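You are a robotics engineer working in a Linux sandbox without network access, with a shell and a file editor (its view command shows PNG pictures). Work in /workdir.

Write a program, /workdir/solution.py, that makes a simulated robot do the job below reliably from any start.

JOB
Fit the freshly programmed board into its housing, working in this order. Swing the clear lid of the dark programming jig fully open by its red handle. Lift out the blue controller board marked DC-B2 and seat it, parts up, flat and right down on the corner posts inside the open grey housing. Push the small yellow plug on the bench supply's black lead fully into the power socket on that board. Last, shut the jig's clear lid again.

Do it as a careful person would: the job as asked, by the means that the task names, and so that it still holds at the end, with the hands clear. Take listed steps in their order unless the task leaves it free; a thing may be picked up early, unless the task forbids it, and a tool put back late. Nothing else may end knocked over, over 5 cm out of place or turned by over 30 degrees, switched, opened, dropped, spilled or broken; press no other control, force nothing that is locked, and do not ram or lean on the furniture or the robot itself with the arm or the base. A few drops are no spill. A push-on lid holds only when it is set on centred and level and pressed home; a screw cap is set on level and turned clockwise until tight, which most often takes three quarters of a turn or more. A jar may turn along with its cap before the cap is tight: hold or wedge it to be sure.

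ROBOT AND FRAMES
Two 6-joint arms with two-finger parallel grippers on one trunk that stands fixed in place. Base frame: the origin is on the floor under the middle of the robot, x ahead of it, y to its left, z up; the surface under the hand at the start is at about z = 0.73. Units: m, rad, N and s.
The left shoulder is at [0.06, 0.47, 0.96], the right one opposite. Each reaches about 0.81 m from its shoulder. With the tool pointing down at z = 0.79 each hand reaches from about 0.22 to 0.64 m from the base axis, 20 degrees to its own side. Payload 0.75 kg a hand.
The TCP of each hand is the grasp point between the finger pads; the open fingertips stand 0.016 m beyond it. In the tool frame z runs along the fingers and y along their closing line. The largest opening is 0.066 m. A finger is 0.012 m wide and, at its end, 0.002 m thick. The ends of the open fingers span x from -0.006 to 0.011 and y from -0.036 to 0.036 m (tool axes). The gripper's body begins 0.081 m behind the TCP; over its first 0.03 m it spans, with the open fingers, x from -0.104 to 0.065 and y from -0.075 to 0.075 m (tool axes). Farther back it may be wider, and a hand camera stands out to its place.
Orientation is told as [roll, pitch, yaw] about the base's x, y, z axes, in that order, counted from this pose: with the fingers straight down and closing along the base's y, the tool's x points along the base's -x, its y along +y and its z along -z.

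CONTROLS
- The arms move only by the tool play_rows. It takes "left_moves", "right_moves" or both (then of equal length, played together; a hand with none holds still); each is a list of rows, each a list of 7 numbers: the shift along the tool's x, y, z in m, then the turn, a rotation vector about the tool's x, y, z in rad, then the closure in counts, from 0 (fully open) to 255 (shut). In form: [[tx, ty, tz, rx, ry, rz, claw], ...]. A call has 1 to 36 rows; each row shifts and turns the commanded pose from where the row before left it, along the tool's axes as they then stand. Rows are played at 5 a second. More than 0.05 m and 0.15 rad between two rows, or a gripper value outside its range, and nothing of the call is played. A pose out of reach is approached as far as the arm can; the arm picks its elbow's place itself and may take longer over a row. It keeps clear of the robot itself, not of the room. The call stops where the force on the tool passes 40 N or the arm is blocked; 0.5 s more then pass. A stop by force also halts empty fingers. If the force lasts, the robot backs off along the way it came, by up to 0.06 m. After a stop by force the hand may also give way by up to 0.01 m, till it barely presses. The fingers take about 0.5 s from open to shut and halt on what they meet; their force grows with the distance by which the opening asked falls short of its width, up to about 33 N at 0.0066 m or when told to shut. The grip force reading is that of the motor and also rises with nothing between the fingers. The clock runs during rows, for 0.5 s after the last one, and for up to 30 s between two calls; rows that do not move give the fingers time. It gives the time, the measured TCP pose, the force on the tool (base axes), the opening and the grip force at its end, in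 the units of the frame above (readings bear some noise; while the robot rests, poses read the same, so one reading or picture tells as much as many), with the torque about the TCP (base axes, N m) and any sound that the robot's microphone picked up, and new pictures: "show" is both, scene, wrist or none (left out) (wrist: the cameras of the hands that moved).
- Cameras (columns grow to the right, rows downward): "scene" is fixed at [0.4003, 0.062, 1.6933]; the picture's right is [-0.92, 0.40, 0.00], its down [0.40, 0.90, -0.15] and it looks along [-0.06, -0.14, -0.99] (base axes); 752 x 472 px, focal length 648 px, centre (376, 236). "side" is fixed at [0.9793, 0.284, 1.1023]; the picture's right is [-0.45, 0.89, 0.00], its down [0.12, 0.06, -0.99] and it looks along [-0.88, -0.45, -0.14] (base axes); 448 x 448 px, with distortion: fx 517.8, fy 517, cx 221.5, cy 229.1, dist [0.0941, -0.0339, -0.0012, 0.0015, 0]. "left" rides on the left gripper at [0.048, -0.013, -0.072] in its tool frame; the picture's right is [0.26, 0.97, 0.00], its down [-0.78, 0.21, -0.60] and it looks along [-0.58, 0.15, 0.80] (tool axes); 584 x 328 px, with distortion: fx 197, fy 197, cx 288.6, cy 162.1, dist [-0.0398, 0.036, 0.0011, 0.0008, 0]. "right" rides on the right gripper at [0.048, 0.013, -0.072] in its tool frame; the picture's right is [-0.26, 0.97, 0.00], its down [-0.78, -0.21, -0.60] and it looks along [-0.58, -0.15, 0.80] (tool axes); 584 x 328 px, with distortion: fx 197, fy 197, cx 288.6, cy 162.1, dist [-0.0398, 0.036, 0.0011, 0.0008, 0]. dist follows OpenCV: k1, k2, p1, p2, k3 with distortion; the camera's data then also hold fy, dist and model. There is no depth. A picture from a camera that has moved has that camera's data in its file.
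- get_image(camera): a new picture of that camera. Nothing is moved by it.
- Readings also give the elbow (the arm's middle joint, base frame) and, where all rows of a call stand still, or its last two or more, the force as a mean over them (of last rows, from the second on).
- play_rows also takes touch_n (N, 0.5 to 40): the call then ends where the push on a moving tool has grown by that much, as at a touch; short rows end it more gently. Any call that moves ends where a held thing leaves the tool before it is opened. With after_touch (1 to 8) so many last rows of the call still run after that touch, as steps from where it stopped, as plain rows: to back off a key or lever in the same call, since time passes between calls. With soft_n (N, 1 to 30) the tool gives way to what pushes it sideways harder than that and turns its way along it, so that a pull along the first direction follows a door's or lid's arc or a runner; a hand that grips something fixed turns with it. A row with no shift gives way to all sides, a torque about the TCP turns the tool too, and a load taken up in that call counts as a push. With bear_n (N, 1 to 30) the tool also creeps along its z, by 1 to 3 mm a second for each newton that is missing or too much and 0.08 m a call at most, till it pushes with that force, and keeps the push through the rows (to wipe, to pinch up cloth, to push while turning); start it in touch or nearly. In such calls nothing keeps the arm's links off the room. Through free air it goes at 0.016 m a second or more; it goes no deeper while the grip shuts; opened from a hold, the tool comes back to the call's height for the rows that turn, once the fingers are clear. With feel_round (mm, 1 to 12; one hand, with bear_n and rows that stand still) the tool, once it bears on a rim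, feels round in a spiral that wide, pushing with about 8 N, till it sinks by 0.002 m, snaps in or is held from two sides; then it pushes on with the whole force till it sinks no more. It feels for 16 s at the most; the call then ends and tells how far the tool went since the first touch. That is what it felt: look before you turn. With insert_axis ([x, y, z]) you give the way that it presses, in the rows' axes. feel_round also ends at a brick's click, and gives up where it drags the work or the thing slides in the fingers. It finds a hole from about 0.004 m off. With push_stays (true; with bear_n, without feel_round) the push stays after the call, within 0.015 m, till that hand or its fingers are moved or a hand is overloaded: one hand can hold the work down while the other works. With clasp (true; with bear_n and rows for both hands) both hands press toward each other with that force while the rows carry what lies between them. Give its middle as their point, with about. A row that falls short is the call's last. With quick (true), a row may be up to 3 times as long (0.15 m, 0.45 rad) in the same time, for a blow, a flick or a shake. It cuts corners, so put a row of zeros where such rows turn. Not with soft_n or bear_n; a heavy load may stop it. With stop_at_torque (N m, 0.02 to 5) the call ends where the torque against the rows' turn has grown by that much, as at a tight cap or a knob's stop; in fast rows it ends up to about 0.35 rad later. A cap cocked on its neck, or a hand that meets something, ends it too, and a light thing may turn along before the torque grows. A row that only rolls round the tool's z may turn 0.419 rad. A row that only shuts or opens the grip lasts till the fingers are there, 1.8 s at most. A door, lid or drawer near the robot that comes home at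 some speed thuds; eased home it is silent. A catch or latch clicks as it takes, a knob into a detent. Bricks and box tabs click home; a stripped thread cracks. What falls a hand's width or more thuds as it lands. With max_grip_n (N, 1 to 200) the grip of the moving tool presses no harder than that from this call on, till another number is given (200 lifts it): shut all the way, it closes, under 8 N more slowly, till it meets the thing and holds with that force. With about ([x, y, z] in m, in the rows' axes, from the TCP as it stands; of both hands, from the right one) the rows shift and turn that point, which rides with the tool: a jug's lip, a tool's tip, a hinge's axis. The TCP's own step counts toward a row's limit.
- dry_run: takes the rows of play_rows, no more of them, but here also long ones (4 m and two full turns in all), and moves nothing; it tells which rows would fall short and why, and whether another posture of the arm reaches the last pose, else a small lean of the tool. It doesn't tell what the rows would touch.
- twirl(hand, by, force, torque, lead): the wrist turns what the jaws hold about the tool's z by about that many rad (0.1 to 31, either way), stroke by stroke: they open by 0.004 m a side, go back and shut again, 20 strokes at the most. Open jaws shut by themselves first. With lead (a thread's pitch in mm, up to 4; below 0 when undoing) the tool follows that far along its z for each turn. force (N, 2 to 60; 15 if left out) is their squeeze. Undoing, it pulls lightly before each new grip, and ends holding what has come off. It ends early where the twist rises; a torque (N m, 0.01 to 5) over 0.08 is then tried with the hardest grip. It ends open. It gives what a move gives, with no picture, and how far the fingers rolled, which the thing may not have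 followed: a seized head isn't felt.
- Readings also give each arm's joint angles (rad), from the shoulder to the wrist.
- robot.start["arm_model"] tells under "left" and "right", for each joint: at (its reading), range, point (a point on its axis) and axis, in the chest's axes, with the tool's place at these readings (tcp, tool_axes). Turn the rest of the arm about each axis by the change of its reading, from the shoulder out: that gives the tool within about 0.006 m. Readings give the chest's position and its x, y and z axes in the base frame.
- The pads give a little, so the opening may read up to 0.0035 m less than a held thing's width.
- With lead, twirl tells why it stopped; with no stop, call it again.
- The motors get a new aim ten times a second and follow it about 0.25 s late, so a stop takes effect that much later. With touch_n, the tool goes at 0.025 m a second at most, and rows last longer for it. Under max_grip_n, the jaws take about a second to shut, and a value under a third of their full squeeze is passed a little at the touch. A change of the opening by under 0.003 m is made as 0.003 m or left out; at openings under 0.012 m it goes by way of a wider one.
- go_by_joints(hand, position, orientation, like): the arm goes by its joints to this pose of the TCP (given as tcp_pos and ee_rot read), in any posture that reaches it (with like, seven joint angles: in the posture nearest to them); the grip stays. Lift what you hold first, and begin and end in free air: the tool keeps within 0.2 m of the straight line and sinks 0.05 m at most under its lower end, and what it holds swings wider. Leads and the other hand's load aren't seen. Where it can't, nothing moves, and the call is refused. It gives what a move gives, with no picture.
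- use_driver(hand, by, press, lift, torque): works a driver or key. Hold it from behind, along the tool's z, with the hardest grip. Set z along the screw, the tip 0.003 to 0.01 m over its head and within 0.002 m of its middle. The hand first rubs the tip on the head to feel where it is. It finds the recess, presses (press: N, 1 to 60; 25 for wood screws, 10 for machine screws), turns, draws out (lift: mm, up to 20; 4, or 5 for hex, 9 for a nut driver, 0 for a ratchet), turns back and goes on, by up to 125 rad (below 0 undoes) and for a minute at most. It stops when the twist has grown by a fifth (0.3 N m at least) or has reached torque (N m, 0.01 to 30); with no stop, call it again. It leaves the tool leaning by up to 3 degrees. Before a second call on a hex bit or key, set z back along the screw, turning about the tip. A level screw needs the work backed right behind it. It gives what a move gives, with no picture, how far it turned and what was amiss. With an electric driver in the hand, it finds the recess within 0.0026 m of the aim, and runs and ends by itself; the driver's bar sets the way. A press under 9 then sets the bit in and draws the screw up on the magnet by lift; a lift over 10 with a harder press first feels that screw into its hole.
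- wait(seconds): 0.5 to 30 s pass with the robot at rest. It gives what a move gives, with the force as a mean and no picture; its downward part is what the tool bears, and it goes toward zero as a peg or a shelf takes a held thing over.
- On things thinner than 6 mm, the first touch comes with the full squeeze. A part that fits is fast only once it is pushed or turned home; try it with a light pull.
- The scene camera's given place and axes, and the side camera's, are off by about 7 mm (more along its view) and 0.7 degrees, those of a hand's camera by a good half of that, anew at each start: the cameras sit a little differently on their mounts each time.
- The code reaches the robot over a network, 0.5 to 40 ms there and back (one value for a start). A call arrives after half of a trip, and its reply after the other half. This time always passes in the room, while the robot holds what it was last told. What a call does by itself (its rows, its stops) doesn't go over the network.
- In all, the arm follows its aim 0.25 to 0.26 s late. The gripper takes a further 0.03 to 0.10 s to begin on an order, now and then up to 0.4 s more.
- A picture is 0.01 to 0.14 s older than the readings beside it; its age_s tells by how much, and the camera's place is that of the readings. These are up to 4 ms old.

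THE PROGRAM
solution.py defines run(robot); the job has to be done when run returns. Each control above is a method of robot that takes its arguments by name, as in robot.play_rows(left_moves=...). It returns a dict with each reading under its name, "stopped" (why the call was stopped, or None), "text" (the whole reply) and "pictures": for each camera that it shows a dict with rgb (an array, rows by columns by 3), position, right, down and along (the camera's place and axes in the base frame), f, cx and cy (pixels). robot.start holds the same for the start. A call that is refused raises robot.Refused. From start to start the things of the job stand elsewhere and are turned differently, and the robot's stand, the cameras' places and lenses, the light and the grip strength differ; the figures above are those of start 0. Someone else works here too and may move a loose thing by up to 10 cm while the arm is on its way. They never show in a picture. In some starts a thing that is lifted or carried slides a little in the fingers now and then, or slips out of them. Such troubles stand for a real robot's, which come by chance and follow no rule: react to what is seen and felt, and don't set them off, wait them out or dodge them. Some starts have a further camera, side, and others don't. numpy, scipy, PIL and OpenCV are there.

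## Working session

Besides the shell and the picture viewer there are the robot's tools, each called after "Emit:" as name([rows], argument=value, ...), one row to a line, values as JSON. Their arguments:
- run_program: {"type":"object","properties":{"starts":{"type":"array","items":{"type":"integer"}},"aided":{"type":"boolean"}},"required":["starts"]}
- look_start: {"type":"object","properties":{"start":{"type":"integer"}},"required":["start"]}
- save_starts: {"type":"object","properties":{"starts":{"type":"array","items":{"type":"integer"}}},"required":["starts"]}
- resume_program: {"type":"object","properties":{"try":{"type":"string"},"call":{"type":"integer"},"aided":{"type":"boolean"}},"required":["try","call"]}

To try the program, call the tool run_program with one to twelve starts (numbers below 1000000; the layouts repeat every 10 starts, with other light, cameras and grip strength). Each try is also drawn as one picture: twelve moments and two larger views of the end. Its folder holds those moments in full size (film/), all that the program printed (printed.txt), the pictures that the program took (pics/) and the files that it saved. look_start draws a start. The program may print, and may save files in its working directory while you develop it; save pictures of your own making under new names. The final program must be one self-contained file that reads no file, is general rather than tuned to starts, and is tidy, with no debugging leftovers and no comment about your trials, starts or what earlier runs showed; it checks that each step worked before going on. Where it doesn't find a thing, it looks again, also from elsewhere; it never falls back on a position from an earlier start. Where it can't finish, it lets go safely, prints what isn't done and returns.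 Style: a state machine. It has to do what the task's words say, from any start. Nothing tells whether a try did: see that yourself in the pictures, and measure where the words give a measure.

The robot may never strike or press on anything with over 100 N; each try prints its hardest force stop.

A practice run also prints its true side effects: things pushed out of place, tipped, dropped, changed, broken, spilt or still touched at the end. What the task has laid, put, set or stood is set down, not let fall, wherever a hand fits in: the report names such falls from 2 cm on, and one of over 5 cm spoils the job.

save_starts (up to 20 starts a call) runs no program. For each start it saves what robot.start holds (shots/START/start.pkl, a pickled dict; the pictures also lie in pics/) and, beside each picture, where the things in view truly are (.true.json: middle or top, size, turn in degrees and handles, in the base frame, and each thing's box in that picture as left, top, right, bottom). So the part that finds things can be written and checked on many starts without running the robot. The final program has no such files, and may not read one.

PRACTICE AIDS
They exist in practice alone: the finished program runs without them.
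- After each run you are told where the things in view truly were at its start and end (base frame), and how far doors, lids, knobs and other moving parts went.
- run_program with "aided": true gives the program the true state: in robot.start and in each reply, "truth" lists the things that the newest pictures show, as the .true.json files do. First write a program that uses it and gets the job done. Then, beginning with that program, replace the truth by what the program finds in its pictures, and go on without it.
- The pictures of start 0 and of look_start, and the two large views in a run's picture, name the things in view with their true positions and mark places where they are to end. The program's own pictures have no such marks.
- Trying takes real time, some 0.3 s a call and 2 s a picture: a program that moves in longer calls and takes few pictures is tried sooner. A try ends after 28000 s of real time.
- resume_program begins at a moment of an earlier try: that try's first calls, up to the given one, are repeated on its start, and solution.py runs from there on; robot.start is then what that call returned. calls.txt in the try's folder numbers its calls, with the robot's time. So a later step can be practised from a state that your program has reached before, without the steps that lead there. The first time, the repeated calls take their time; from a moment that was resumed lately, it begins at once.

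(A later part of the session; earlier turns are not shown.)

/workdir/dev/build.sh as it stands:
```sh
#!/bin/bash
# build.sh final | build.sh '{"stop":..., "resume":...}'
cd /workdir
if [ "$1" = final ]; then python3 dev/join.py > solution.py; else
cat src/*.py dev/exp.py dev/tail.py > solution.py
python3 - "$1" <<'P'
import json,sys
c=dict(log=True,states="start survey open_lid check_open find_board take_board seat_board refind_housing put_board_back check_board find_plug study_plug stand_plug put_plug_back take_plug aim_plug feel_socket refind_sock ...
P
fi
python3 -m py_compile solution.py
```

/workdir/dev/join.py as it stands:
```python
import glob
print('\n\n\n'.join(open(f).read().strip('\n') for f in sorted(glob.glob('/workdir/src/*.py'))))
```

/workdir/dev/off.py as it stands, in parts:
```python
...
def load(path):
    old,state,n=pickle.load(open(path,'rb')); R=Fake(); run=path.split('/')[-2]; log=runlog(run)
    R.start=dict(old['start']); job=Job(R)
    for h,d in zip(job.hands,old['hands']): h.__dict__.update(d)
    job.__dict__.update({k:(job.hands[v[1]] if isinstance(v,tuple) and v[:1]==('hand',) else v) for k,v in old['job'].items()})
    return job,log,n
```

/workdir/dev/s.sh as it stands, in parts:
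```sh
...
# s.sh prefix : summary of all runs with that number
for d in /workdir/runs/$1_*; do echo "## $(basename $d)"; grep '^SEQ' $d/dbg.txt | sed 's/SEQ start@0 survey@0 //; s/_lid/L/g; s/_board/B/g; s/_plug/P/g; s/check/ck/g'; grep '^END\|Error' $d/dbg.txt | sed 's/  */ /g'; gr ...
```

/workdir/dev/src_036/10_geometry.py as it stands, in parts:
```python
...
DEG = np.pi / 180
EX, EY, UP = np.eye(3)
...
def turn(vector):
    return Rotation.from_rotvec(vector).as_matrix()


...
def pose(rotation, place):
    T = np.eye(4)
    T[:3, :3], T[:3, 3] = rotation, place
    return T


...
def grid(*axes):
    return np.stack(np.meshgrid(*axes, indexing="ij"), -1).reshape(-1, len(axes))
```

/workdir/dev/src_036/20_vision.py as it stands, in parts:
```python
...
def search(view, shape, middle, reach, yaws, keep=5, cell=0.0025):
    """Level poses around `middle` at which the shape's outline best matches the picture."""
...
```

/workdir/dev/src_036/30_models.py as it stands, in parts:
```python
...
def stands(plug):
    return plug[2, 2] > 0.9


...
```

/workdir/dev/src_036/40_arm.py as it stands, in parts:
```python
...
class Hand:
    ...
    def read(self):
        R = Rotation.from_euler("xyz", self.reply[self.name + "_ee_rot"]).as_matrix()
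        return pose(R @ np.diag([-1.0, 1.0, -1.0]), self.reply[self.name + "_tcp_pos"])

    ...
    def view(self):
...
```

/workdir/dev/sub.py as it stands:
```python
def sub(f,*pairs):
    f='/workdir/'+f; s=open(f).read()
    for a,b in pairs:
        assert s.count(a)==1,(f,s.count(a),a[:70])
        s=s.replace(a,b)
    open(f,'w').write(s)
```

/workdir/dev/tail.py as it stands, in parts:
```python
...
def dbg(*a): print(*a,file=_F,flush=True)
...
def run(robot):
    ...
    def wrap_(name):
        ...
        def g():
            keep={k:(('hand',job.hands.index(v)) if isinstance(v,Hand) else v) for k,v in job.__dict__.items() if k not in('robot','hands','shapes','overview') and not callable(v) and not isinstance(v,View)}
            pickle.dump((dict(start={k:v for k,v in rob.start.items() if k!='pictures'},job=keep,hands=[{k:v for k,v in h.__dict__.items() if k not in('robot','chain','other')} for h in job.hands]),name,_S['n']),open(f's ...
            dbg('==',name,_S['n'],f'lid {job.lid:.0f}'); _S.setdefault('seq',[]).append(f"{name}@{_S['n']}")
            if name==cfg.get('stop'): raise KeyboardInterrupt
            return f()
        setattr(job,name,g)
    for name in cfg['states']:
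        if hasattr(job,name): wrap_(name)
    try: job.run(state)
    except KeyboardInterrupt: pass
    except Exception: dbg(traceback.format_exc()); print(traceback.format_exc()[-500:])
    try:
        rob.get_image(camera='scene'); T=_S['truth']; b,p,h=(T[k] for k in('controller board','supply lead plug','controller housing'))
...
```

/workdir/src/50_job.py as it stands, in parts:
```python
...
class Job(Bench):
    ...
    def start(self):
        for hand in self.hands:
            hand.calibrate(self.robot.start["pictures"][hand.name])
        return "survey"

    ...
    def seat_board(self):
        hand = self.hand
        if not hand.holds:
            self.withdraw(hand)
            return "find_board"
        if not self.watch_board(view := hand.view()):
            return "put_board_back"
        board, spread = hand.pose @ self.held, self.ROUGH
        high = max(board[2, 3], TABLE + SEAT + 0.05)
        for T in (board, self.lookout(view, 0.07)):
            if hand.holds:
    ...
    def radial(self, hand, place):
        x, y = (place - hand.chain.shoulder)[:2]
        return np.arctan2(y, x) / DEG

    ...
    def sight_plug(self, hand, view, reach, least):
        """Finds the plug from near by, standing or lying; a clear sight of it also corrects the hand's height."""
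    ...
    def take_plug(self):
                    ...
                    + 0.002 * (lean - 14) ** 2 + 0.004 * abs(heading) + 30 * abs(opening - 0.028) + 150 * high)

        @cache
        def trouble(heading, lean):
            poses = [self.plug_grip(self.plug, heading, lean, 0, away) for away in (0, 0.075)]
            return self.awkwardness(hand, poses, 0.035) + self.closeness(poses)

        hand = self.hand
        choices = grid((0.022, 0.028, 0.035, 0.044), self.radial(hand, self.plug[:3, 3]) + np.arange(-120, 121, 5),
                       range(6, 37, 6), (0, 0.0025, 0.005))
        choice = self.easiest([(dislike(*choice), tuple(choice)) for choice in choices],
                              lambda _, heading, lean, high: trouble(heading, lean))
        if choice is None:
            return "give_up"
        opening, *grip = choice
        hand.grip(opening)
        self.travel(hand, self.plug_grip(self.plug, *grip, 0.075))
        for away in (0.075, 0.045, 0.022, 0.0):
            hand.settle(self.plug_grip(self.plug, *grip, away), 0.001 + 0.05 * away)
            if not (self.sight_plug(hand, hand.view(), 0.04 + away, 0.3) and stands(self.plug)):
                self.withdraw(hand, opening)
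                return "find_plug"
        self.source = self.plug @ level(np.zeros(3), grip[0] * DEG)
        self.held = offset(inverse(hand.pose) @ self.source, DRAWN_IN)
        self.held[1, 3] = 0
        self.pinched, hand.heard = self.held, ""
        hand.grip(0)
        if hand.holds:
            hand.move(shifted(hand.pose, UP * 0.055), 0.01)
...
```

```bash
cd /workdir && sed -i 's/stand_plug put_plug_back/reseat_by_plug put_plug_back/' dev/build.sh && dev/s.sh 039 && dev/d.sh 039_start318 '== aim_plug' '== shut_lid' | cut -c1-150 | head -40; cat src/20_vision.py
```

```text
## 039_start318
SEQ aimP@127 seatB@127 ckP@146 shutL@151 ck_shut@174 finish@177
END board [1.4 0. 1. ] t 0 plug [ 0.4 -0.1 25. ] t 0 done 4 677s
170 'click';

== aim_plug 127 lid 95
== seat_board 127 lid 95
 T | brd 375,-121,763 y-135 t0 | hou 374,-121,746 y-136 t0 | jig 491,32,788 y-135 t0 | lid 95.0 | plg 398,-101,787 y-83 t0
129 r at [396 -102.6 823.9] miss [1.4 2.2 4.1] 0.4 w12.2 
130 r at [368.3 -125.2 829.7] miss [0.9 -1.3 -1.6] 0.2 w12.2 
131 r at [369.9 -127.4 848.5] miss [-0.7 0.9 -0.4] 0.2 w12.2 
 T | brd 347,-148,818 y-136 t0 | plg 370,-128,842 y-84 t0
 agree r [372.7 -118.2 730 ] y45.0 t0.0 twist [0.7 0.4 0.7] shift [-2.2 0.6 0.4]
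133 r at [373.5 -99.1 823.1] miss [1.3 -0.1 0.1] 0.1 w12.2 
 T | brd 351,-120,793 y-136 t0 | plg 374,-100,817 y-84 t0
 agree r [372.7 -118.2 730 ] y45.0 t0.0 twist [0.8 0.7 0.6] shift [-1.1 0.4 0.4]
135 r at [395.8 -99.5 806.5] miss [0.4 0.4 -0.1] 0.2 w12.2 
 T | brd 373,-120,776 y-135 t0 | plg 396,-100,801 y-83 t0
 agree r [372.7 -118.2 730 ] y45.0 t0.0 twist [1.6 1 0.7] shift [-0.8 -0.1 0.7]
137 r at [395.9 -99.4 789.4] miss [0.5 -0.4 -0.4] 0.1 w12.2 
 T | brd 373,-119,759 y-135 t1 | plg 395,-99,783 y-83 t1
 agree r [372.7 -118.2 730 ] y45.0 t0.0 twist [1.2 0.4 0.5] shift [-1.6 0.6 1.6]
139 r at [397.3 -98.4 786.3] miss [-1.4 -1.3 -0.5] 0.3 w12.2 
140 r at [395.6 -99.3 785.2] miss [0.3 -0.4 0.6] 0.2 w12.2 
 T | brd 373,-120,753 y-135 t1 | plg 396,-100,778 y-83 t1
 agree r [372.7 -118.2 730 ] y45.0 t0.0 twist [1.2 0.6 0.5] shift [-1.5 0.6 1.2]
142 r at [396 -99.8 785.4] miss [-0.1 0 0.5] 0.4 w12.2 
143 r at [394.7 -100.6 778.7] miss [1.2 0.8 -2.8] 0.4 F[0 0 -0.5] read [-3.3 -3.2 7.8] w12.2 s0.504
145 r grip (0.025,) w25.3 0.1
146 r at [384 -92.7 845.7] miss [-0.4 1.4 1.3] 0.4 w25.3 
== check_plug 146 lid 95
147 r at [350.8 -142.2 836.5] miss [-0.2 -0.9 -2.3] 0.4 w25.3 
 T | brd 372,-122,747 y-135 t0 | hou 373,-121,746 y-136 t0 | plg 395,-102,772 y-82 t0
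 agree r [372.7 -118.2 730 ] y45.0 t0.0 twist [1.5 0.7 0.2] shift [1.2 -0.4 1 ]
150 r at [341.2 -129.3 835.1] miss [0 0.6 -0.9] 0.4 w65.9 
 agree r [372.7 -118.2 730 ] y45.0 t0.0 twist [1.2 0.7 0.4] shift [0.3 -0.8 1.1]
 sits [-0.9 0.2 1 ] zmax 1.4 xymax 1.4 2
== shut_lid 151 lid 95

# ---------------------------------------------------------------- pictures

class View:
    """One picture with its lens and the camera's pose in the room."""

    def __init__(self, picture):
        self.rgb = np.asarray(picture["rgb"], np.float32)
        axes = np.array([picture["right"], picture["down"], picture["along"]], float).T
        self.pose = pose(square(axes), picture["position"])
        self.focal = np.array([picture["f"], picture.get("fy", picture["f"])], float)
        self.centre = np.array([picture["cx"], picture["cy"]], float)
        self.dist = np.array(picture.get("dist", np.zeros(5)), float)
        self.free = np.ones(self.rgb.shape[:2], np.float32)
        self.free[:2] = self.free[-2:] = self.free[:, :2] = self.free[:, -2:] = 0

    def project(self, points):
        """Pixels of points that are given in the camera's frame."""
        points = np.asarray(points, float)
        x, y = np.moveaxis(np.clip(points[..., :2] / np.maximum(points[..., 2:], 1e-4), -4, 4), -1, 0)
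        k1, k2, p1, p2, k3 = self.dist
        r = np.minimum(x * x + y * y, 3.5)
        gain = 1 + r * (k1 + r * (k2 + r * k3))
        bent = [x * gain + 2 * p1 * x * y + p2 * (r + 2 * x * x),
                y * gain + 2 * p2 * x * y + p1 * (r + 2 * y * y)]
        return np.stack(bent, -1) * self.focal + self.centre

    def ray(self, pixels):
        """Directions in the room in which these pixels look."""
        pixels = np.asarray(pixels, float)
        flat = (pixels - self.centre) / self.focal
        for _ in range(20):
            rays = np.concatenate([flat, np.ones(flat.shape[:-1] + (1,))], -1)
            flat = flat + 0.7 * (pixels - self.project(rays)) / self.focal
        return unit(rays) @ self.pose[:3, :3].T

    def pixels(self, points):
        """Pixels of points that are given in the room's frame."""
        return self.project(carry(inverse(self.pose), points))

    def meet(self, pixel, height):
        """The point at a height that a pixel looks at."""
        ray = self.ray(pixel)
        return self.pose[:3, 3] + ray * (height - self.pose[2, 3]) / min(ray[2], -0.02)

    def slide(self, point, height):
        """The point at a height that is seen in the same direction as this one."""
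        return self.meet(self.pixels(point), height)

    def logs(self, blur=0.8):
        return np.log(cv2.GaussianBlur(self.rgb, (0, 0), blur) + 12)

    def cover(self, corners, margin=2):
        """Marks the hull of these points in the room as hiding what lies behind it."""
        hull = cv2.convexHull(np.round(self.pixels(corners)).astype(np.int32))
        cv2.fillPoly(self.free, [hull], 0)
        cv2.polylines(self.free, [hull], True, 0, 2 * margin + 1)


def sample(image, pixels):
    """Values of an image at pixels of any array shape."""
    flat = np.asarray(pixels, np.float32).reshape(-1, 2)
    table = np.pad(flat, ((0, -len(flat) % 512), (0, 0))).reshape(-1, 512, 2)
    values = cv2.remap(image, table, None, cv2.INTER_LINEAR, borderMode=cv2.BORDER_REPLICATE)
    return values.reshape((-1,) + image.shape[2:])[:len(flat)].reshape(pixels.shape[:-1] + image.shape[2:])


class Shape:
    """A thing as the colour edges that it shows and the boxes that may hide them."""

    def __init__(self, spacing=0.003):
        self.spacing, self.rows, self.boxes, self.outline = spacing, [], [], []

    def edge(self, a, b, inward, tone, face=(0, 0, 0), width=0.0, outline=False):
        """Toward `inward` the colour changes by `tone`.

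        With a width it is a stripe of that tone, or a round rod if it has no `inward`.
        """
        a, b = np.array(a, float), np.array(b, float)
        n = max(2, int(round(np.linalg.norm(b - a) / self.spacing)))
        for share in (np.arange(n) + 0.5) / n:
            self.rows.append([*(a + share * (b - a)), *unit(b - a), *inward, *face, *tone, width])
        if outline:
            self.outline.append((a, b, np.array(inward, float), np.array(tone, float)))

    def rectangle(self, xs, ys, z, tone, trim=0.001, walls=False, sides="lrbf", **options):
        (x0, x1), (y0, y1) = xs, ys
        edges = {"l": ((x0, y0 + trim, z), (x0, y1 - trim, z), EX),
                 "r": ((x1, y0 + trim, z), (x1, y1 - trim, z), -EX),
                 "b": ((x0 + trim, y0, z), (x1 - trim, y0, z), EY),
                 "f": ((x0 + trim, y1, z), (x1 - trim, y1, z), -EY)}
        for a, b, inward in (edges[side] for side in sides):
            if walls:
                self.edge(a, b, inward + walls * UP, tone, -walls * inward, **options)
            else:
                self.edge(a, b, inward, tone, UP, **options)

    def box(self, xs, ys, zs):
        self.boxes.append(np.array([xs, ys, zs], float).T)

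    def add(self, other, lift, gain=1.0):
        """Takes in another shape, raised by `lift`, whose colours show `gain` times weaker."""
        rise = UP * lift
        self.rows += [[*(row[:3] + rise), *row[3:12], *(gain * np.array(row[12:15])), row[15]] for row in other.rows]
        self.outline += [(a + rise, b + rise, inward, gain * tone) for a, b, inward, tone in other.outline]
        self.boxes += [box + rise for box in other.boxes]
        return self

    def visible(self, view, M):
        """The rows that the camera sees with the shape at M in its frame."""
        rows = np.array(self.rows)
        sight = inverse(M)[:3, 3] - rows[:, :3]
        facing = np.sum(unit(sight) * rows[:, 9:12], 1)
        seen = (facing > 0.03) | ~rows[:, 9:12].any(1)
        for box in self.boxes:
            ends = (box[:, None] - rows[:, :3]) / np.where(abs(sight) < 1e-9, 1e-9, sight)
            enter, leave = ends.min(0).max(1), ends.max(0).min(1)
            seen &= (leave - np.maximum(enter, 0)) * np.linalg.norm(sight, axis=1) < 0.0007
        points = carry(M, rows[:, :3])
        return rows[seen & (points[:, 2] > 0.01) & (sample(view.free, view.project(points)) > 0.99)]


def edge_profiles(view, rows, M, reach):
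    """How well each edge point matches the picture at offsets across the edge."""
    def seen_at(offset):
        return view.project(carry(M, rows[:, :3] + offset))

    pixels = seen_at(0)
    along = unit(seen_at(1e-4 * rows[:, 3:6]) - pixels)
    across = along[:, ::-1] * [1, -1]
    rod = unit(np.cross(rows[:, 3:6], inverse(M)[:3, 3] - rows[:, :3]))
    inward = np.where(rows[:, 6:9].any(1, keepdims=True), rows[:, 6:9], rod)
    scale = np.sum((seen_at(1e-4 * inward) - pixels) * across, 1) / 1e-4
    across = across * np.where(scale < 0, -1, 1)[:, None]
    steps = np.arange(-reach - 13, reach + 14)
    line = pixels[:, None] + steps[:, None] * across[:, None]
    colours = sum(sample(view.rgb, line + k * along[:, None]) for k in (-1.2, 0, 1.2)) / 3
    mean = ndimage.gaussian_filter1d(colours, 4.0, 1) + 12
    change = 4 * ndimage.gaussian_filter1d(colours, 1.1, 1, order=1)
    stripe = np.clip(np.round(0.3 * rows[:, 15] * abs(scale)), 1, 7) * (rows[:, 15] > 0)
    for size in np.unique(stripe[stripe > 0]):
        bend = ndimage.gaussian_filter1d(colours[stripe == size], size + 0.2, 1, order=2, truncate=6)
        change[stripe == size] = -3 * (size + 0.2) ** 2 * bend
    match = np.einsum("nsc,nc->ns", change / mean, rows[:, 12:15]) * (sample(view.free, line) > 0.99)
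    return pixels, across, match[:, 12:-12]


def edge_matches(view, shape, T, reach):
    """For each visible edge point: its place, the nearest matching edge and that one's strength."""
    M = inverse(view.pose) @ T
    rows = shape.visible(view, M)
    if len(rows) < 4:
        return None
    pixels, across, match = edge_profiles(view, rows, M, reach)
    offsets = np.arange(-reach, reach + 1)
    left, middle, right = match[:, :-2], match[:, 1:-1], match[:, 2:]
    merit = np.tanh(0.5 * middle) * ((middle >= left) & (middle > right)) * np.exp(-0.3 * (offsets / reach) ** 2)
    best = np.arange(len(rows)), merit.argmax(1)
    bend = np.maximum(2 * middle[best] - left[best] - right[best], 1e-6)
    found = offsets[best[1]] + np.clip(0.5 * (right[best] - left[best]) / bend, -0.5, 0.5)
    strength = np.clip(1.5 * middle[best] - 0.5, 0, 1) * (merit[best] > 0)

    def misses(trial):
        seen = view.project(carry(inverse(view.pose) @ trial, rows[:, :3]))
        return found - np.sum((seen - pixels) * across, 1)

    return misses, strength


def track(views, shape, T, spread, reaches=(10, 6, 4, 3, 2), prior=None):
    """Fits the shape's pose to the edges in the pictures.

    `spread` gives the expected shift and turn from the prior, along the shape's own axes.
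    Returns the pose and the share of the visible edge points that match.
    """
    prior = T if prior is None else prior
    firm = 1 / np.asarray(spread, float) ** 2
    for reach in reaches:
        matches = [match for view in views if (match := edge_matches(view, shape, T, reach))]
        if not matches:
            return T, 0.0
        strength = np.concatenate([weights for _, weights in matches])
        for _ in range(3):
            miss, *nudged = (np.concatenate([misses(T @ pose(turn(e[3:]), e[:3])) for misses, _ in matches])
                             for e in 1e-5 * np.eye(7, 6, -1))
            J = (miss - np.array(nudged)).T / 1e-5
            weight = strength / (1 + (miss / (0.3 * reach)) ** 2) ** 2 / (0.5 + 0.3 * reach) ** 2
            off = inverse(T) @ prior
            pull = np.r_[off[:3, 3], turn_vector(off[:3, :3])]
            step = np.linalg.solve(J.T * weight @ J + np.diag(firm), J.T @ (weight * miss) + firm * pull)
            T = T @ pose(turn(step[3:]), step[:3])
    return T, float(np.sum(strength * np.exp(-0.5 * (miss / 1.2) ** 2)) / max(len(miss), 30))


def search(view, shape, middle, reach, yaws, keep=5, cell=0.0025):
    """Level poses around `middle` at which the shape's outline best matches the picture."""
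    size = max(np.abs(np.r_[a[:2], b[:2]]).max() for a, b, _, _ in shape.outline)
    inner, border = int(reach / cell), int(size / cell) + 2
    axis = np.arange(-inner - border, inner + border + 1) * cell
    plane = grid(axis, axis, [0]).reshape(len(axis), -1, 3)
    logs, found = view.logs(), []
    for yaw in yaws:
        frame = level(middle, yaw)
        total, length, planes = 0.0, 0, {}
        for a, b, inward, tone in shape.outline:
            if a[2] not in planes:
                pixels = view.pixels(carry(frame, plane + UP * a[2]))
                planes[a[2]] = sample(logs, pixels), sample(view.free, pixels) > 0.99
            colours, free = planes[a[2]]
            k = int(abs(inward[1]) > abs(inward[0]))
            tones = colours @ tone.astype(np.float32) * np.float32(np.sign(inward[k]))
            change = np.clip(np.roll(tones, -1, k) - np.roll(tones, 1, k), 0, 1)
            change *= np.roll(free, -1, k) & np.roll(free, 1, k)
            n = max(1, int(np.linalg.norm(b - a) / cell))
            change = ndimage.uniform_filter1d(ndimage.maximum_filter1d(change, 2, k), n, 1 - k)
            i, j = border + np.round((a + b)[:2] / 2 / cell).astype(int)
            total = total + n * change[i:i + 2 * inner + 1, j:j + 2 * inner + 1]
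            length += n
        total = ndimage.gaussian_filter(total / length, 0.7)
        peaks = np.argwhere(total == ndimage.maximum_filter(total, 9))
        for i, j in peaks[np.argsort(-total[tuple(peaks.T)])[:keep]]:
            found.append((total[i, j], level(carry(frame, [(i - inner) * cell, (j - inner) * cell, 0]), yaw)))
    best = []
    for _, T in sorted(found, key=lambda item: -item[0]):
        if len(best) < keep and all(np.linalg.norm(T[:3, 3] - B[:3, 3]) > 0.012
                                    or abs(wrap(yaw_of(T) - yaw_of(B))) > 12 * DEG for B in best):
            best.append(T)
    return best


def find(view, shape, guess, reach, turns, spread, least):
    """The best match of a shape near a guess, also turned by these degrees, or None."""
    best, match = track([view], shape, guess, spread, (14, 10, 6, 4, 3, 2))
    if match < 0.75:
        cell, bar = 0.0025 if reach < 0.08 else 0.004, match + 0.1 * (match >= least)
        for T in search(view, shape, guess[:3, 3], reach, yaw_of(guess) + np.array(turns) * DEG, cell=cell):
            T, score = track([view], shape, T, spread, (8, 5, 4, 3, 2))
            if score > max(match, bar):
                best, match = T, score
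    return best if match >= least else None


def reddest(view, choices):
    """Which of several sets of points lies on red best, and how red it is."""
    red = np.clip(view.logs(1.5) @ np.float32([1, -1.3, 0.3]) - 0.25, 0, 0.7) * view.free
    redness = sample(red, view.pixels(choices)).mean(1)
    return redness.argmax(), redness.max()


def yellow_spots(view, height):
    """Places at a height that show a small patch of a deeper yellow than the bench's."""
    logs = view.logs(0.9)
    red, yellow = logs[..., 0] - logs[..., 1], logs[..., 1] - logs[..., 2]
    deep = yellow > np.percentile(yellow[view.free > 0], 90) + 0.2
    deep &= (red < 0.6 * yellow) & (red > 0.05 * yellow) & (view.free > 0)
    labels, count = ndimage.label(ndimage.binary_dilation(deep, iterations=2))
    spots = []
    for label in range(1, count + 1):
        pixels = np.argwhere(deep & (labels == label))[:, ::-1]
        place = view.meet(pixels.mean(0), height)
        sight = carry(inverse(view.pose), place)
        area = len(pixels) * sight[2] ** 3 / np.linalg.norm(sight) / view.focal.prod()
        if 12e-6 < area < 650e-6:
            spots.append(place)
    return spots


def darkness(view, place):
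    """A function of offsets from a place: 1 where the view shows a thin dark line, about half that on
    other dark things and behind the fingers, 0 on the bench."""
    light = view.logs(0.6).mean(2)
    slack = 0.004 * view.focal[0]
    width = slack / np.linalg.norm(place - view.pose[:3, 3])
    bench = np.percentile(sample(light, view.pixels(place + grid(*[np.linspace(-0.07, 0.07, 15)] * 2, [0]))), 75)
    dark = np.clip((bench - light - 0.3) / 0.6, 0, 1)
    thin = np.clip((ndimage.grey_closing(light, int(2 * width) | 1) - light) / 0.6, 0, 1)
    image = ndimage.maximum_filter(np.where(view.free > 0, 0.5 * dark * (1 + thin), 0.4), int(2 * slack) | 1)
    image = cv2.GaussianBlur(image.astype(np.float32), (0, 0), max(0.3 * width, slack))
    return lambda offsets: sample(image, view.pixels(place + offsets))


def trace_line(looks, start, way, barred):
    """The smooth line from a point on that stays darkest in all looks, as offsets 3 mm apart."""
    bends = grid(*[[-0.25, 0, 0.25]] * 3)
    lines, ways, scores = start[None, None], way[None], np.zeros(1)
    for _ in range(40):
        new = unit(ways[:, None] + bends)
        ends = lines[:, -1:] + 0.003 * new
        total = scores[:, None] + np.mean([np.log(0.1 + look(ends)) for look in looks], 0)
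        total -= 2 * np.sum((new - ways[:, None]) ** 2, 2) + 10 * barred(ends)
        order = np.argsort(-total, axis=None)
        cells = np.concatenate([ends / 0.0015, new / 0.3], 2).reshape(-1, 6)[order].round()
        best = np.unravel_index(order[np.sort(np.unique(cells, axis=0, return_index=True)[1])[:300]], total.shape)
        lines, ways, scores = np.concatenate([lines[best[0]], ends[best][:, None]], 1), new[best], total[best]
    return lines[0]
```

```bash
cd /workdir && cat > /tmp/pd.py <<'EOF'
import glob,pickle,numpy as np,re
out=[]
for d in sorted(glob.glob('runs/03[14578]_*')):
    a=sorted(glob.glob(d+'/st_*_take_plug.pkl'),key=lambda s:int(re.search(r'st_(\d+)',s)[1]))
    b=sorted(glob.glob(d+'/st_*_aim_plug.pkl'),key=lambda s:int(re.search(r'st_(\d+)',s)[1]))
    if not a or not b: continue
    class U(pickle.Unpickler):
        pass
    try:
        A=pickle.load(open(a[0],'rb'))[0]['job']['plug'];B=pickle.load(open(b[0],'rb'))[0]['job']['plug']
        out.append(round(1e3*np.linalg.norm(A[:3,3]-B[:3,3]),1))
    except Exception as e: print(d,e)
print(out)
EOF
python3 /tmp/pd.py; cat src/10_geometry.py | head -40; sed -n 1,60p src/30_models.py
```

```text
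[np.float64(4.6), np.float64(8.3), np.float64(11.9), np.float64(4.6), np.float64(1.3), np.float64(2.3), np.float64(1.7), np.float64(1.6), np.float64(16.4), np.float64(15.3), np.float64(4.9), np.float64(0.9), np.float64(4.2), np.float64(8.2), np.float64(8.4), np.float64(2.7), np.float64(4.8), np.float64(10.0), np.float64(21.4), np.float64(7.7), np.float64(2.2)]
"""Moves the programmed board from its jig into its housing, plugs the supply lead in and shuts the jig."""
from collections import Counter
from contextlib import suppress
from functools import cache

import cv2
import numpy as np
from scipy import ndimage
from scipy.spatial.transform import Rotation

DEG = np.pi / 180
EX, EY, UP = np.eye(3)
TABLE = 0.73


# ---------------------------------------------------------------- geometry

def unit(v):
    v = np.asarray(v, float)
    return v / np.maximum(np.linalg.norm(v, axis=-1, keepdims=True), 1e-12)


def turn(vector):
    return Rotation.from_rotvec(vector).as_matrix()


def turn_vector(matrix):
    return Rotation.from_matrix(matrix).as_rotvec()


def square(matrix):
    """The nearest true rotation."""
    return Rotation.from_matrix(matrix).as_matrix()


def pose(rotation, place):
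    T = np.eye(4)
    T[:3, :3], T[:3, 3] = rotation, place
    return T


# ---------------------------------------------------------------- what the things look like

LIGHTER = np.array([1.0, 1.0, 1.0]) / 3
BLUER = np.array([-0.75, -0.25, 1.0])
GREENER = np.array([-0.4, 1.0, -0.6])
REDDER = np.array([1.0, -0.8, -0.2])
YELLOWER = np.array([0.2, 0.8, -1.0])

# The board's frame lies on its top face: x toward the socket's end, y toward the lettering.
SOCKET = np.array([0.030, -0.002, 0.0105])
# The jig's frame lies on the table under the board: x along the hinge, y toward the handle.
JIG_TOP, NEST = 0.0705, 0.089
HINGE = np.array([0.0, -0.0806, 0.112])
HANDLE = np.array([0.0, 0.056, 0.1425])
LID_OPEN = 95
# The middle line of the handle's arch, from the middle of its bar.
ARCH = np.array([(x, 0, np.interp(abs(x), [0, 0.012, 0.022, 0.030, 0.035, 0.0395],
                                  [0, -0.0005, -0.002, -0.0053, -0.0115, -0.0275]))
                 for x in (-0.039, -0.037, -0.035, -0.03, -0.022, -0.012, 0, 0.012, 0.022, 0.03, 0.035, 0.037, 0.039)])
# The housing's frame lies on the table under its middle, x along its length.
RIM, SEAT = 0.032, 0.013
# The plug's frame lies on its axis where it is pinched, z toward the lead; its body as (z, radius).
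PLUG_PROFILE = [(-0.021, 0.0048), (-0.019, 0.0065), (0.005, 0.0065), (0.015, 0.0039)]
FOOT, TAIL = -0.021 * UP, 0.015 * UP
# How high the foot stands over the socket when they first touch, and how far the pads draw the plug as they shut.
TOUCH_GAP, DRAWN_IN = 0.0012, np.array([-0.0017, 0, 0.0024])

# Boxes that the hands keep clear of, as ranges along x, y and z of the thing's frame.
JIG_SOLIDS = [((-0.1, 0.1), (-0.1, 0.1), (0, JIG_TOP)), ((-0.095, 0.095), (-0.095, -0.07), (0, 0.118)),
              ((-0.078, -0.065), (0.054, 0.066), (0, 0.108)), ((0.065, 0.078), (0.054, 0.066), (0, 0.108))]
LID_SOLIDS = [((-0.08, 0.08), (-0.08, 0.07), (0.107, 0.116)), ((-0.055, 0.055), (-0.04, 0.04), (0.09, 0.116)),
              ((-0.045, 0.045), (0.05, 0.062), (0.11, 0.148))]
WALLS = [((-0.065, -0.0618), (-0.05, 0.05), (0, RIM)), ((0.0618, 0.065), (-0.05, 0.05), (0, RIM)),
         ((-0.065, 0.065), (-0.05, -0.0468), (0, RIM)), ((-0.065, 0.065), (0.0468, 0.05), (0, RIM))]
BOARD_CORNERS = grid([-0.05, 0.05], [-0.035, 0.035], [-0.002, 0])


def lid_pose(jig, angle):
    """Where the frame of the shut lid, which is that of the jig, has got to at an angle in degrees."""
    return jig @ swing(HINGE, EX * angle * DEG)


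def resting_plugs(place):
    """The plug's poses on the bench at a place: standing, then lying with its x axis up in each direction."""
    lying = [level([*place[:2], TABLE + 0.0065], yaw * DEG) @ swing(np.zeros(3), -EY * np.pi / 2)
             for yaw in range(0, 360, 30)]
    return [level([*place[:2], TABLE - FOOT[2]], 0)] + lying


def stands(plug):
    return plug[2, 2] > 0.9


def no_room_for_lead(offsets):
    """Which offsets from the standing plug lie in its body or in the bench."""
    x, y, z = np.moveaxis(offsets, -1, 0)
    return (z < FOOT[2] - 0.001) | (z < 0.012) & (np.hypot(x, y) < 0.008)
```

```bash
cd /workdir && python3 - <<'EOF'
exec(open('dev/sub.py').read())
sub('src/50_job.py',
('''        hand = self.hand
        choices = grid((0.022''','''        hand, studied = self.hand, self.plug[:3, 3]
        choices = grid((0.022'''),
('self.radial(hand, self.plug[:3, 3]) + np.arange(-120, 121, 5)','self.radial(hand, studied) + np.arange(-120, 121, 5)'),
('''            if not (self.sight_plug(hand, hand.view(), 0.04 + away, 0.3) and stands(self.plug)):
''','''            seen = self.sight_plug(hand, hand.view(), 0.04 + away, 0.3)
            if not (seen and stands(self.plug) and np.linalg.norm(self.plug[:3, 3] - studied) < 0.035):
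'''))
sub('dev/tail.py',
('''            if name==cfg.get('stop'): raise KeyboardInterrupt
''','''            if name==cfg.get('stop'): raise KeyboardInterrupt
            if name in cfg.get('perturb',{}) and name not in _S.setdefault('pert',[]):
                _S['pert'].append(name); rg=_S.setdefault('rg',np.random.default_rng(int(1e4*abs(sum(robot.start['left_tcp_pos'])))))
                a=rg.uniform(0,6.3); d=rg.uniform(*cfg.get('size',[.02,.1]))*np.array([np.cos(a),np.sin(a),0]); y=rg.uniform(-1,1)*cfg.get('yaw',15)*DEG
                for w in cfg['perturb'][name]:
                    T=getattr(job,w); setattr(job,w,pose(turn(UP*y)@T[:3,:3],T[:3,3]+d))
                if name=='study_plug': job.overview=(job.overview[0],job.overview[1]+d)
                dbg('  ! PERTURB',name,d*1e3,f'{y/DEG:.0f}')
'''))
EOF
dev/build.sh '{"perturb":{"seat_board":["housing"],"check_board":["housing"],"study_plug":["plug"],"take_plug":["plug"],"aim_plug":["housing"],"check_plug":["housing"]}}'
```

```text
(no output)
```

Emit:
run_program(starts=[400,402,404,407], aided=true)

```text
start 400: the program ran to its end; ended at 335 s after 170 calls; force stops 0; side effects: none; picture: runs/040_start400/film.png
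truly, at the start (base frame, m): programming jig lid middle [0.487, 0.036, 0.843], turned to -0.0 degrees (shut 0.0, open 95.0); controller board middle [0.484, 0.039, 0.823], turned -135.0 degrees; controller housing top [0.375, -0.12, 0.741], turned -135.0 degrees; supply lead plug middle [0.441, -0.17, 0.748], turned -67.0 degrees; controller housing middle [0.375, -0.12, 0.746], turned -135.0 degrees; programming jig power button middle [0.367, 0.038, 0.758], slid to -0.0 (shut 0.0, open 0.002); firmware dial middle [0.396, 0.078, 0.76], turned to 0.0 degrees (shut 0.0, open 90.0); housing cover middle [0.12, -0.262, 0.734], turned -135.0 degrees; jig test key middle [0.45, 0.121, 0.75], slid to -0.0 (shut 0.0, open 0.002); programming jig middle [0.491, 0.032, 0.788], turned -135.0 degrees; memory chip middle [0.365, -0.314, 0.734], turned -138.0 degrees; jig program key middle [0.477, 0.148, 0.75], slid to -0.0 (shut 0.0, open 0.002); memory chip middle [0.333, -0.346, 0.734], turned -135.0 degrees; programming jig cord middle [0.537, -0.094, 0.746]; programming jig plug middle [0.558, -0.163, 0.751], turned -135.0 degrees; memory chip middle [0.301, -0.378, 0.734], turned -132.0 degrees
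truly, at the end (base frame, m): programming jig lid middle [0.49, 0.043, 0.843], turned to -0.0 degrees (shut 0.0, open 95.0); controller board middle [0.375, -0.118, 0.747], turned -135.0 degrees; controller housing top [0.374, -0.12, 0.741], turned -135.0 degrees; supply lead plug middle [0.398, -0.098, 0.772], turned -71.0 degrees; memory chip middle [0.301, -0.378, 0.734], turned -132.0 degrees; memory chip middle [0.333, -0.346, 0.734], turned -135.0 degrees; memory chip middle [0.365, -0.314, 0.734], turned -138.0 degrees; terminal screwdriver middle [0.409, -0.381, 0.738], turned -140.0 degrees; chip erase key middle [0.448, -0.479, 0.762], slid to -0.0 (shut 0.0, open 0.002); lithium cell middle [0.218, -0.464, 0.739], turned -133.0 degrees; chip write key middle [0.473, -0.453, 0.762], slid to -0.0 (shut 0.0, open 0.002); lithium cell middle [0.183, -0.428, 0.739], turned -131.0 degrees; lithium cell middle [0.25, -0.496, 0.739], turned -135.0 degrees; chip socket lever middle [0.51, -0.547, 0.814], turned to 85.0 degrees (shut 0.0, open 85.0); charger start key middle [0.358, -0.569, 0.76], slid to -0.0 (shut 0.0, open 0.002); chip socket jaw middle [0.502, -0.516, 0.77], slid to 0.0034 (shut 0.0, open 0.003)
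truly, parts that move: programming jig lid turns from 0 (shut) to 95 (open) degrees: -0 at the start, -0 to 95 on the way, -0 at the end; programming jig power button slides from 0 (shut) to 2 (open) mm: -0 at the start, -0 to -0 on the way, -0 at the end; firmware dial turns from 0 (shut) to 90 (open) degrees: 0 at the start, 0 to 0 on the way, 0 at the end; jig test key slides from 0 (shut) to 2 (open) mm: -0 at the start, -0 to -0 on the way, -0 at the end; jig program key slides from 0 (shut) to 2 (open) mm: -0 at the start, -0 to -0 on the way, -0 at the end; chip erase key slides from 0 (shut) to 2 (open) mm: -0 at the start, -0 to -0 on the way, -0 at the end; chip write key slides from 0 (shut) to 2 (open) mm: -0 at the start, -0 to -0 on the way, -0 at the end; chip socket lever turns from 0 (shut) to 85 (open) degrees: 85 at the start, 85 to 85 on the way, 85 at the end

start 402: the program ran to its end; ended at 362 s after 179 calls; force stops 0; side effects: none; picture: runs/040_start402/film.png
truly, at the start (base frame, m): programming jig lid middle [0.522, 0.072, 0.843], turned to -0.0 degrees (shut 0.0, open 95.0); controller board middle [0.52, 0.074, 0.823], turned -135.0 degrees; controller housing top [0.41, -0.085, 0.741], turned -135.0 degrees; supply lead plug middle [0.542, -0.17, 0.748], turned -1.0 degrees; programming jig power button middle [0.403, 0.074, 0.758], slid to -0.0 (shut 0.0, open 0.002); firmware dial middle [0.431, 0.114, 0.76], turned to 0.0 degrees (shut 0.0, open 90.0); controller housing middle [0.41, -0.085, 0.746], turned -135.0 degrees; jig test key middle [0.485, 0.157, 0.75], slid to -0.0 (shut 0.0, open 0.002); programming jig middle [0.527, 0.067, 0.788], turned -135.0 degrees; housing cover middle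 [0.156, -0.226, 0.734], turned -135.0 degrees; jig program key middle [0.512, 0.183, 0.75], slid to -0.0 (shut 0.0, open 0.002); memory chip middle [0.4, -0.279, 0.734], turned -138.0 degrees; memory chip middle [0.368, -0.31, 0.734], turned -135.0 degrees; memory chip middle [0.337, -0.342, 0.734], turned -132.0 degrees
truly, at the end (base frame, m): programming jig lid middle [0.522, 0.073, 0.843], turned to -0.0 degrees (shut 0.0, open 95.0); controller board middle [0.414, -0.081, 0.747], turned -135.0 degrees; controller housing top [0.413, -0.083, 0.741], turned -135.0 degrees; supply lead plug middle [0.436, -0.061, 0.772], turned -44.0 degrees; memory chip middle [0.337, -0.342, 0.734], turned -132.0 degrees; memory chip middle [0.368, -0.31, 0.734], turned -135.0 degrees; lithium cell middle [0.254, -0.428, 0.739], turned -133.0 degrees; lithium cell middle [0.286, -0.46, 0.739], turned -135.0 degrees; lithium cell middle [0.218, -0.393, 0.739], turned -131.0 degrees; memory chip middle [0.4, -0.279, 0.734], turned -138.0 degrees; chip erase key middle [0.483, -0.443, 0.762], slid to -0.0 (shut 0.0, open 0.002); charger start key middle [0.393, -0.533, 0.76], slid to -0.0 (shut 0.0, open 0.002); chip write key middle [0.508, -0.418, 0.762], slid to -0.0 (shut 0.0, open 0.002); terminal screwdriver middle [0.444, -0.346, 0.738], turned -140.0 degrees; chip socket lever middle [0.546, -0.512, 0.814], turned to 85.0 degrees (shut 0.0, open 85.0); charger storage key middle [0.358, -0.569, 0.76], slid to -0.0 (shut 0.0, open 0.002)
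truly, parts that move: programming jig lid turns from 0 (shut) to 95 (open) degrees: -0 at the start, -0 to 95 on the way, -0 at the end; programming jig power button slides from 0 (shut) to 2 (open) mm: -0 at the start, -0 to -0 on the way, -0 at the end; firmware dial turns from 0 (shut) to 90 (open) degrees: 0 at the start, 0 to 0 on the way, 0 at the end; jig test key slides from 0 (shut) to 2 (open) mm: -0 at the start, -0 to -0 on the way, -0 at the end; jig program key slides from 0 (shut) to 2 (open) mm: -0 at the start, -0 to -0 on the way, -0 at the end; chip erase key slides from 0 (shut) to 2 (open) mm: -0 at the start, -0 to -0 on the way, -0 at the end; charger start key slides from 0 (shut) to 2 (open) mm: -0 at the start, -0 to -0 on the way, -0 at the end; chip write key slides from 0 (shut) to 2 (open) mm: -0 at the start, -0 to -0 on the way, -0 at the end

start 404: the program ran to its end; ended at 358 s after 178 calls; force stops 0; side effects: none; picture: runs/040_start404/film.png
truly, at the start (base frame, m): programming jig lid middle [0.487, 0.036, 0.843], turned to -0.0 degrees (shut 0.0, open 95.0); controller board middle [0.484, 0.039, 0.823], turned -135.0 degrees; controller housing top [0.375, -0.12, 0.741], turned -135.0 degrees; supply lead plug middle [0.433, -0.291, 0.748], turned -3.0 degrees; firmware dial middle [0.396, 0.078, 0.76], turned to 0.0 degrees (shut 0.0, open 90.0); programming jig power button middle [0.367, 0.038, 0.758], slid to -0.0 (shut 0.0, open 0.002); controller housing middle [0.375, -0.12, 0.746], turned -135.0 degrees; jig test key middle [0.45, 0.121, 0.75], slid to -0.0 (shut 0.0, open 0.002); programming jig middle [0.491, 0.032, 0.788], turned -135.0 degrees; jig program key middle [0.477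, 0.148, 0.75], slid to -0.0 (shut 0.0, open 0.002); housing cover middle [0.12, -0.262, 0.734], turned -135.0 degrees; memory chip middle [0.365, -0.314, 0.734], turned -138.0 degrees; memory chip middle [0.333, -0.346, 0.734], turned -135.0 degrees; programming jig cord middle [0.537, -0.094, 0.746]; memory chip middle [0.301, -0.378, 0.734], turned -132.0 degrees; programming jig plug middle [0.558, -0.163, 0.751], turned -135.0 degrees
truly, at the end (base frame, m): programming jig lid middle [0.5, 0.036, 0.843], turned to -0.0 degrees (shut 0.0, open 95.0); controller board middle [0.378, -0.119, 0.747], turned -136.0 degrees; controller housing top [0.377, -0.121, 0.741], turned -136.0 degrees; supply lead plug middle [0.4, -0.099, 0.772], turned -45.0 degrees; memory chip middle [0.301, -0.378, 0.734], turned -132.0 degrees; memory chip middle [0.333, -0.346, 0.734], turned -135.0 degrees; memory chip middle [0.365, -0.314, 0.734], turned -138.0 degrees; lithium cell middle [0.218, -0.464, 0.739], turned -133.0 degrees; lithium cell middle [0.183, -0.428, 0.739], turned -131.0 degrees; lithium cell middle [0.25, -0.496, 0.739], turned -135.0 degrees; chip erase key middle [0.448, -0.479, 0.762], slid to -0.0 (shut 0.0, open 0.002); terminal screwdriver middle [0.409, -0.381, 0.738], turned -140.0 degrees; chip write key middle [0.473, -0.453, 0.762], slid to -0.0 (shut 0.0, open 0.002); charger start key middle [0.358, -0.569, 0.76], slid to -0.0 (shut 0.0, open 0.002); chip socket lever middle [0.51, -0.547, 0.814], turned to 85.0 degrees (shut 0.0, open 85.0); charger storage key middle [0.322, -0.604, 0.76], slid to -0.0 (shut 0.0, open 0.002)
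truly, parts that move: programming jig lid turns from 0 (shut) to 95 (open) degrees: -0 at the start, -0 to 95 on the way, -0 at the end; firmware dial turns from 0 (shut) to 90 (open) degrees: 0 at the start, 0 to 0 on the way, 0 at the end; programming jig power button slides from 0 (shut) to 2 (open) mm: -0 at the start, -0 to -0 on the way, -0 at the end; jig test key slides from 0 (shut) to 2 (open) mm: -0 at the start, -0 to -0 on the way, -0 at the end; jig program key slides from 0 (shut) to 2 (open) mm: -0 at the start, -0 to -0 on the way, -0 at the end; chip erase key slides from 0 (shut) to 2 (open) mm: -0 at the start, -0 to -0 on the way, -0 at the end; chip write key slides from 0 (shut) to 2 (open) mm: -0 at the start, -0 to -0 on the way, -0 at the end; charger start key slides from 0 (shut) to 2 (open) mm: -0 at the start, -0 to -0 on the way, -0 at the end

start 407: the program ran to its end; ended at 402 s after 196 calls; force stops 0; side effects: none; picture: runs/040_start407/film.png
truly, at the start (base frame, m): programming jig lid middle [0.522, 0.072, 0.843], turned to -0.0 degrees (shut 0.0, open 95.0); controller board middle [0.52, 0.074, 0.823], turned -135.0 degrees; controller housing top [0.41, -0.085, 0.741], turned -135.0 degrees; supply lead plug middle [0.548, -0.312, 0.748], turned -66.0 degrees; programming jig power button middle [0.403, 0.074, 0.758], slid to -0.0 (shut 0.0, open 0.002); firmware dial middle [0.431, 0.114, 0.76], turned to 0.0 degrees (shut 0.0, open 90.0); controller housing middle [0.41, -0.085, 0.746], turned -135.0 degrees; housing cover middle [0.156, -0.226, 0.734], turned -135.0 degrees; jig test key middle [0.485, 0.157, 0.75], slid to -0.0 (shut 0.0, open 0.002); memory chip middle [0.4,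 -0.279, 0.734], turned -138.0 degrees; memory chip middle [0.368, -0.31, 0.734], turned -135.0 degrees; programming jig middle [0.527, 0.067, 0.788], turned -135.0 degrees; memory chip middle [0.337, -0.342, 0.734], turned -132.0 degrees; jig program key middle [0.512, 0.184, 0.75], slid to -0.0 (shut 0.0, open 0.002); lithium cell middle [0.219, -0.393, 0.739], turned -131.0 degrees; terminal screwdriver middle [0.444, -0.345, 0.738], turned -140.0 degrees
truly, at the end (base frame, m): programming jig lid middle [0.522, 0.074, 0.843], turned to -0.0 degrees (shut 0.0, open 95.0); controller board middle [0.412, -0.08, 0.747], turned -135.0 degrees; controller housing top [0.412, -0.083, 0.741], turned -135.0 degrees; supply lead plug middle [0.435, -0.06, 0.772], turned -70.0 degrees; lithium cell middle [0.254, -0.428, 0.739], turned -133.0 degrees; lithium cell middle [0.219, -0.393, 0.739], turned -131.0 degrees; lithium cell middle [0.286, -0.46, 0.739], turned -135.0 degrees; memory chip middle [0.337, -0.342, 0.734], turned -132.0 degrees; memory chip middle [0.368, -0.31, 0.734], turned -135.0 degrees; charger start key middle [0.393, -0.533, 0.76], slid to -0.0 (shut 0.0, open 0.002); memory chip middle [0.4, -0.279, 0.734], turned -138.0 degrees; charger storage key middle [0.358, -0.568, 0.76], slid to -0.0 (shut 0.0, open 0.002); chip erase key middle [0.483, -0.443, 0.762], slid to -0.0 (shut 0.0, open 0.002); chip write key middle [0.508, -0.418, 0.762], slid to -0.0 (shut 0.0, open 0.002); key fob middle [0.138, -0.502, 0.733], turned -120.0 degrees; terminal screwdriver middle [0.444, -0.345, 0.738], turned -140.0 degrees
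truly, parts that move: programming jig lid turns from 0 (shut) to 95 (open) degrees: -0 at the start, -0 to 95 on the way, -0 at the end; programming jig power button slides from 0 (shut) to 2 (open) mm: -0 at the start, -0 to -0 on the way, -0 at the end; firmware dial turns from 0 (shut) to 90 (open) degrees: 0 at the start, 0 to 0 on the way, 0 at the end; jig test key slides from 0 (shut) to 2 (open) mm: -0 at the start, -0 to -0 on the way, -0 at the end; jig program key slides from 0 (shut) to 2 (open) mm: -0 at the start, -0 to -0 on the way, -0 at the end; charger start key slides from 0 (shut) to 2 (open) mm: -0 at the start, -0 to -0 on the way, -0 at the end; chip erase key slides from 0 (shut) to 2 (open) mm: -0 at the start, -0 to -0 on the way, -0 at the end; chip write key slides from 0 (shut) to 2 (open) mm: -0 at the start, -0 to -0 on the way, -0 at the end
```

```bash
cd /workdir; for d in runs/040_*; do echo "## $d"; grep '^SEQ' $d/dbg.txt | sed 's/SEQ start@0 survey@0 //; s/_lid/L/g; s/_board/B/g; s/_plug/P/g; s/check/ck/g'; grep 'PERTURB' $d/dbg.txt | tr '\n' ';' | sed 's/  ! PERTURB//g; s/  */ /g'; echo; grep '^END' $d/dbg.txt; done
```

```text
## runs/040_start400
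openL@4 ck_open@42 takeB@48 seatB@63 refind_housing@68 seatB@71 ckB@91 findP@96 studyP@98 takeP@104 aimP@115 refind_socket@119 aimP@124 feel_socket@136 pushP@136 ckP@140 shutL@145 ck_shut@166 finish@169
 seat_board [28.8 88.5 0. ] -0; check_board [-17.8 20.6 0. ] 0; study_plug [41.3 59.3 0. ] -14; take_plug [ 2.9 33.4 0. ] -9; aim_plug [41.1 39.9 0. ] -2; check_plug [ 2.7 -42.7 0. ] -1;
END board [-2.1 -0.7  1. ] t 0 plug [ 0.4 -0.1 25. ] t 0 done 4 581s
## runs/040_start402
openL@4 ck_open@40 takeB@46 seatB@61 ckB@83 findP@88 studyP@90 takeP@96 aimP@108 refind_socket@110 aimP@113 feel_socket@124 aimP@125 feel_socket@136 pushP@136 ckP@146 shutL@151 ck_shut@175 finish@178
 seat_board [-10.3 -43.3 0. ] -13; check_board [-28.2 -45.4 0. ] 14; study_plug [-34.5 -80.8 0. ] -2; take_plug [ -4.4 -25.7 0. ] -7; aim_plug [-34.8 -51.1 0. ] -15; check_plug [-10.8 43.4 0. ] 5;
END board [-2.1 -0.7  1. ] t 0 plug [-0.3  0.6 25. ] t 0 done 4 635s
## runs/040_start404
openL@4 ck_open@39 takeB@45 seatB@59 refind_housing@64 seatB@67 ckB@90 findP@95 studyP@97 takeP@103 aimP@115 refind_socket@118 aimP@121 feel_socket@132 pushP@132 ckP@138 ckP@145 shutL@149 ck_shut@174 finish@177
 seat_board [-24. 96.8 0. ] -6; check_board [21. 5. 0.] -14; study_plug [-20.4 4.5 0. ] -4; take_plug [-22.4 -5.6 0. ] 8; aim_plug [-5.8 76.8 0. ] 12; check_plug [-56.4 -43.1 0. ] -14;
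END board [-2.1 -0.7  1. ] t 0 plug [-0.3  1.1 25. ] t 0 done 4 606s
## runs/040_start407
openL@4 ck_open@42 takeB@48 seatB@67 refind_housing@72 seatB@75 ckB@99 findP@104 studyP@106 takeP@112 findP@117 studyP@120 takeP@128 aimP@139 feel_socket@154 pushP@154 ckP@160 ckP@167 shutL@171 ck_shut@192 finish@195
 seat_board [17.2 69.1 0. ] 12; check_board [-56. -3.6 0. ] -1; study_plug [-27.4 25.6 0. ] 5; take_plug [34.3 83.7 0. ] 14; aim_plug [26.6 -6.5 0. ] 7; check_plug [-66.8 -24.1 0. ] -5;
END board [-2.1 -2.1  1. ] t 0 plug [ 0.4 -0.1 25. ] t 0 done 4 654s
```

```bash
cd /workdir && dev/build.sh '{"perturb":{"open_lid":["jig"],"take_board":["jig","board"]},"stop":"find_plug","yaw":10}'
```

```text
(no output)
```

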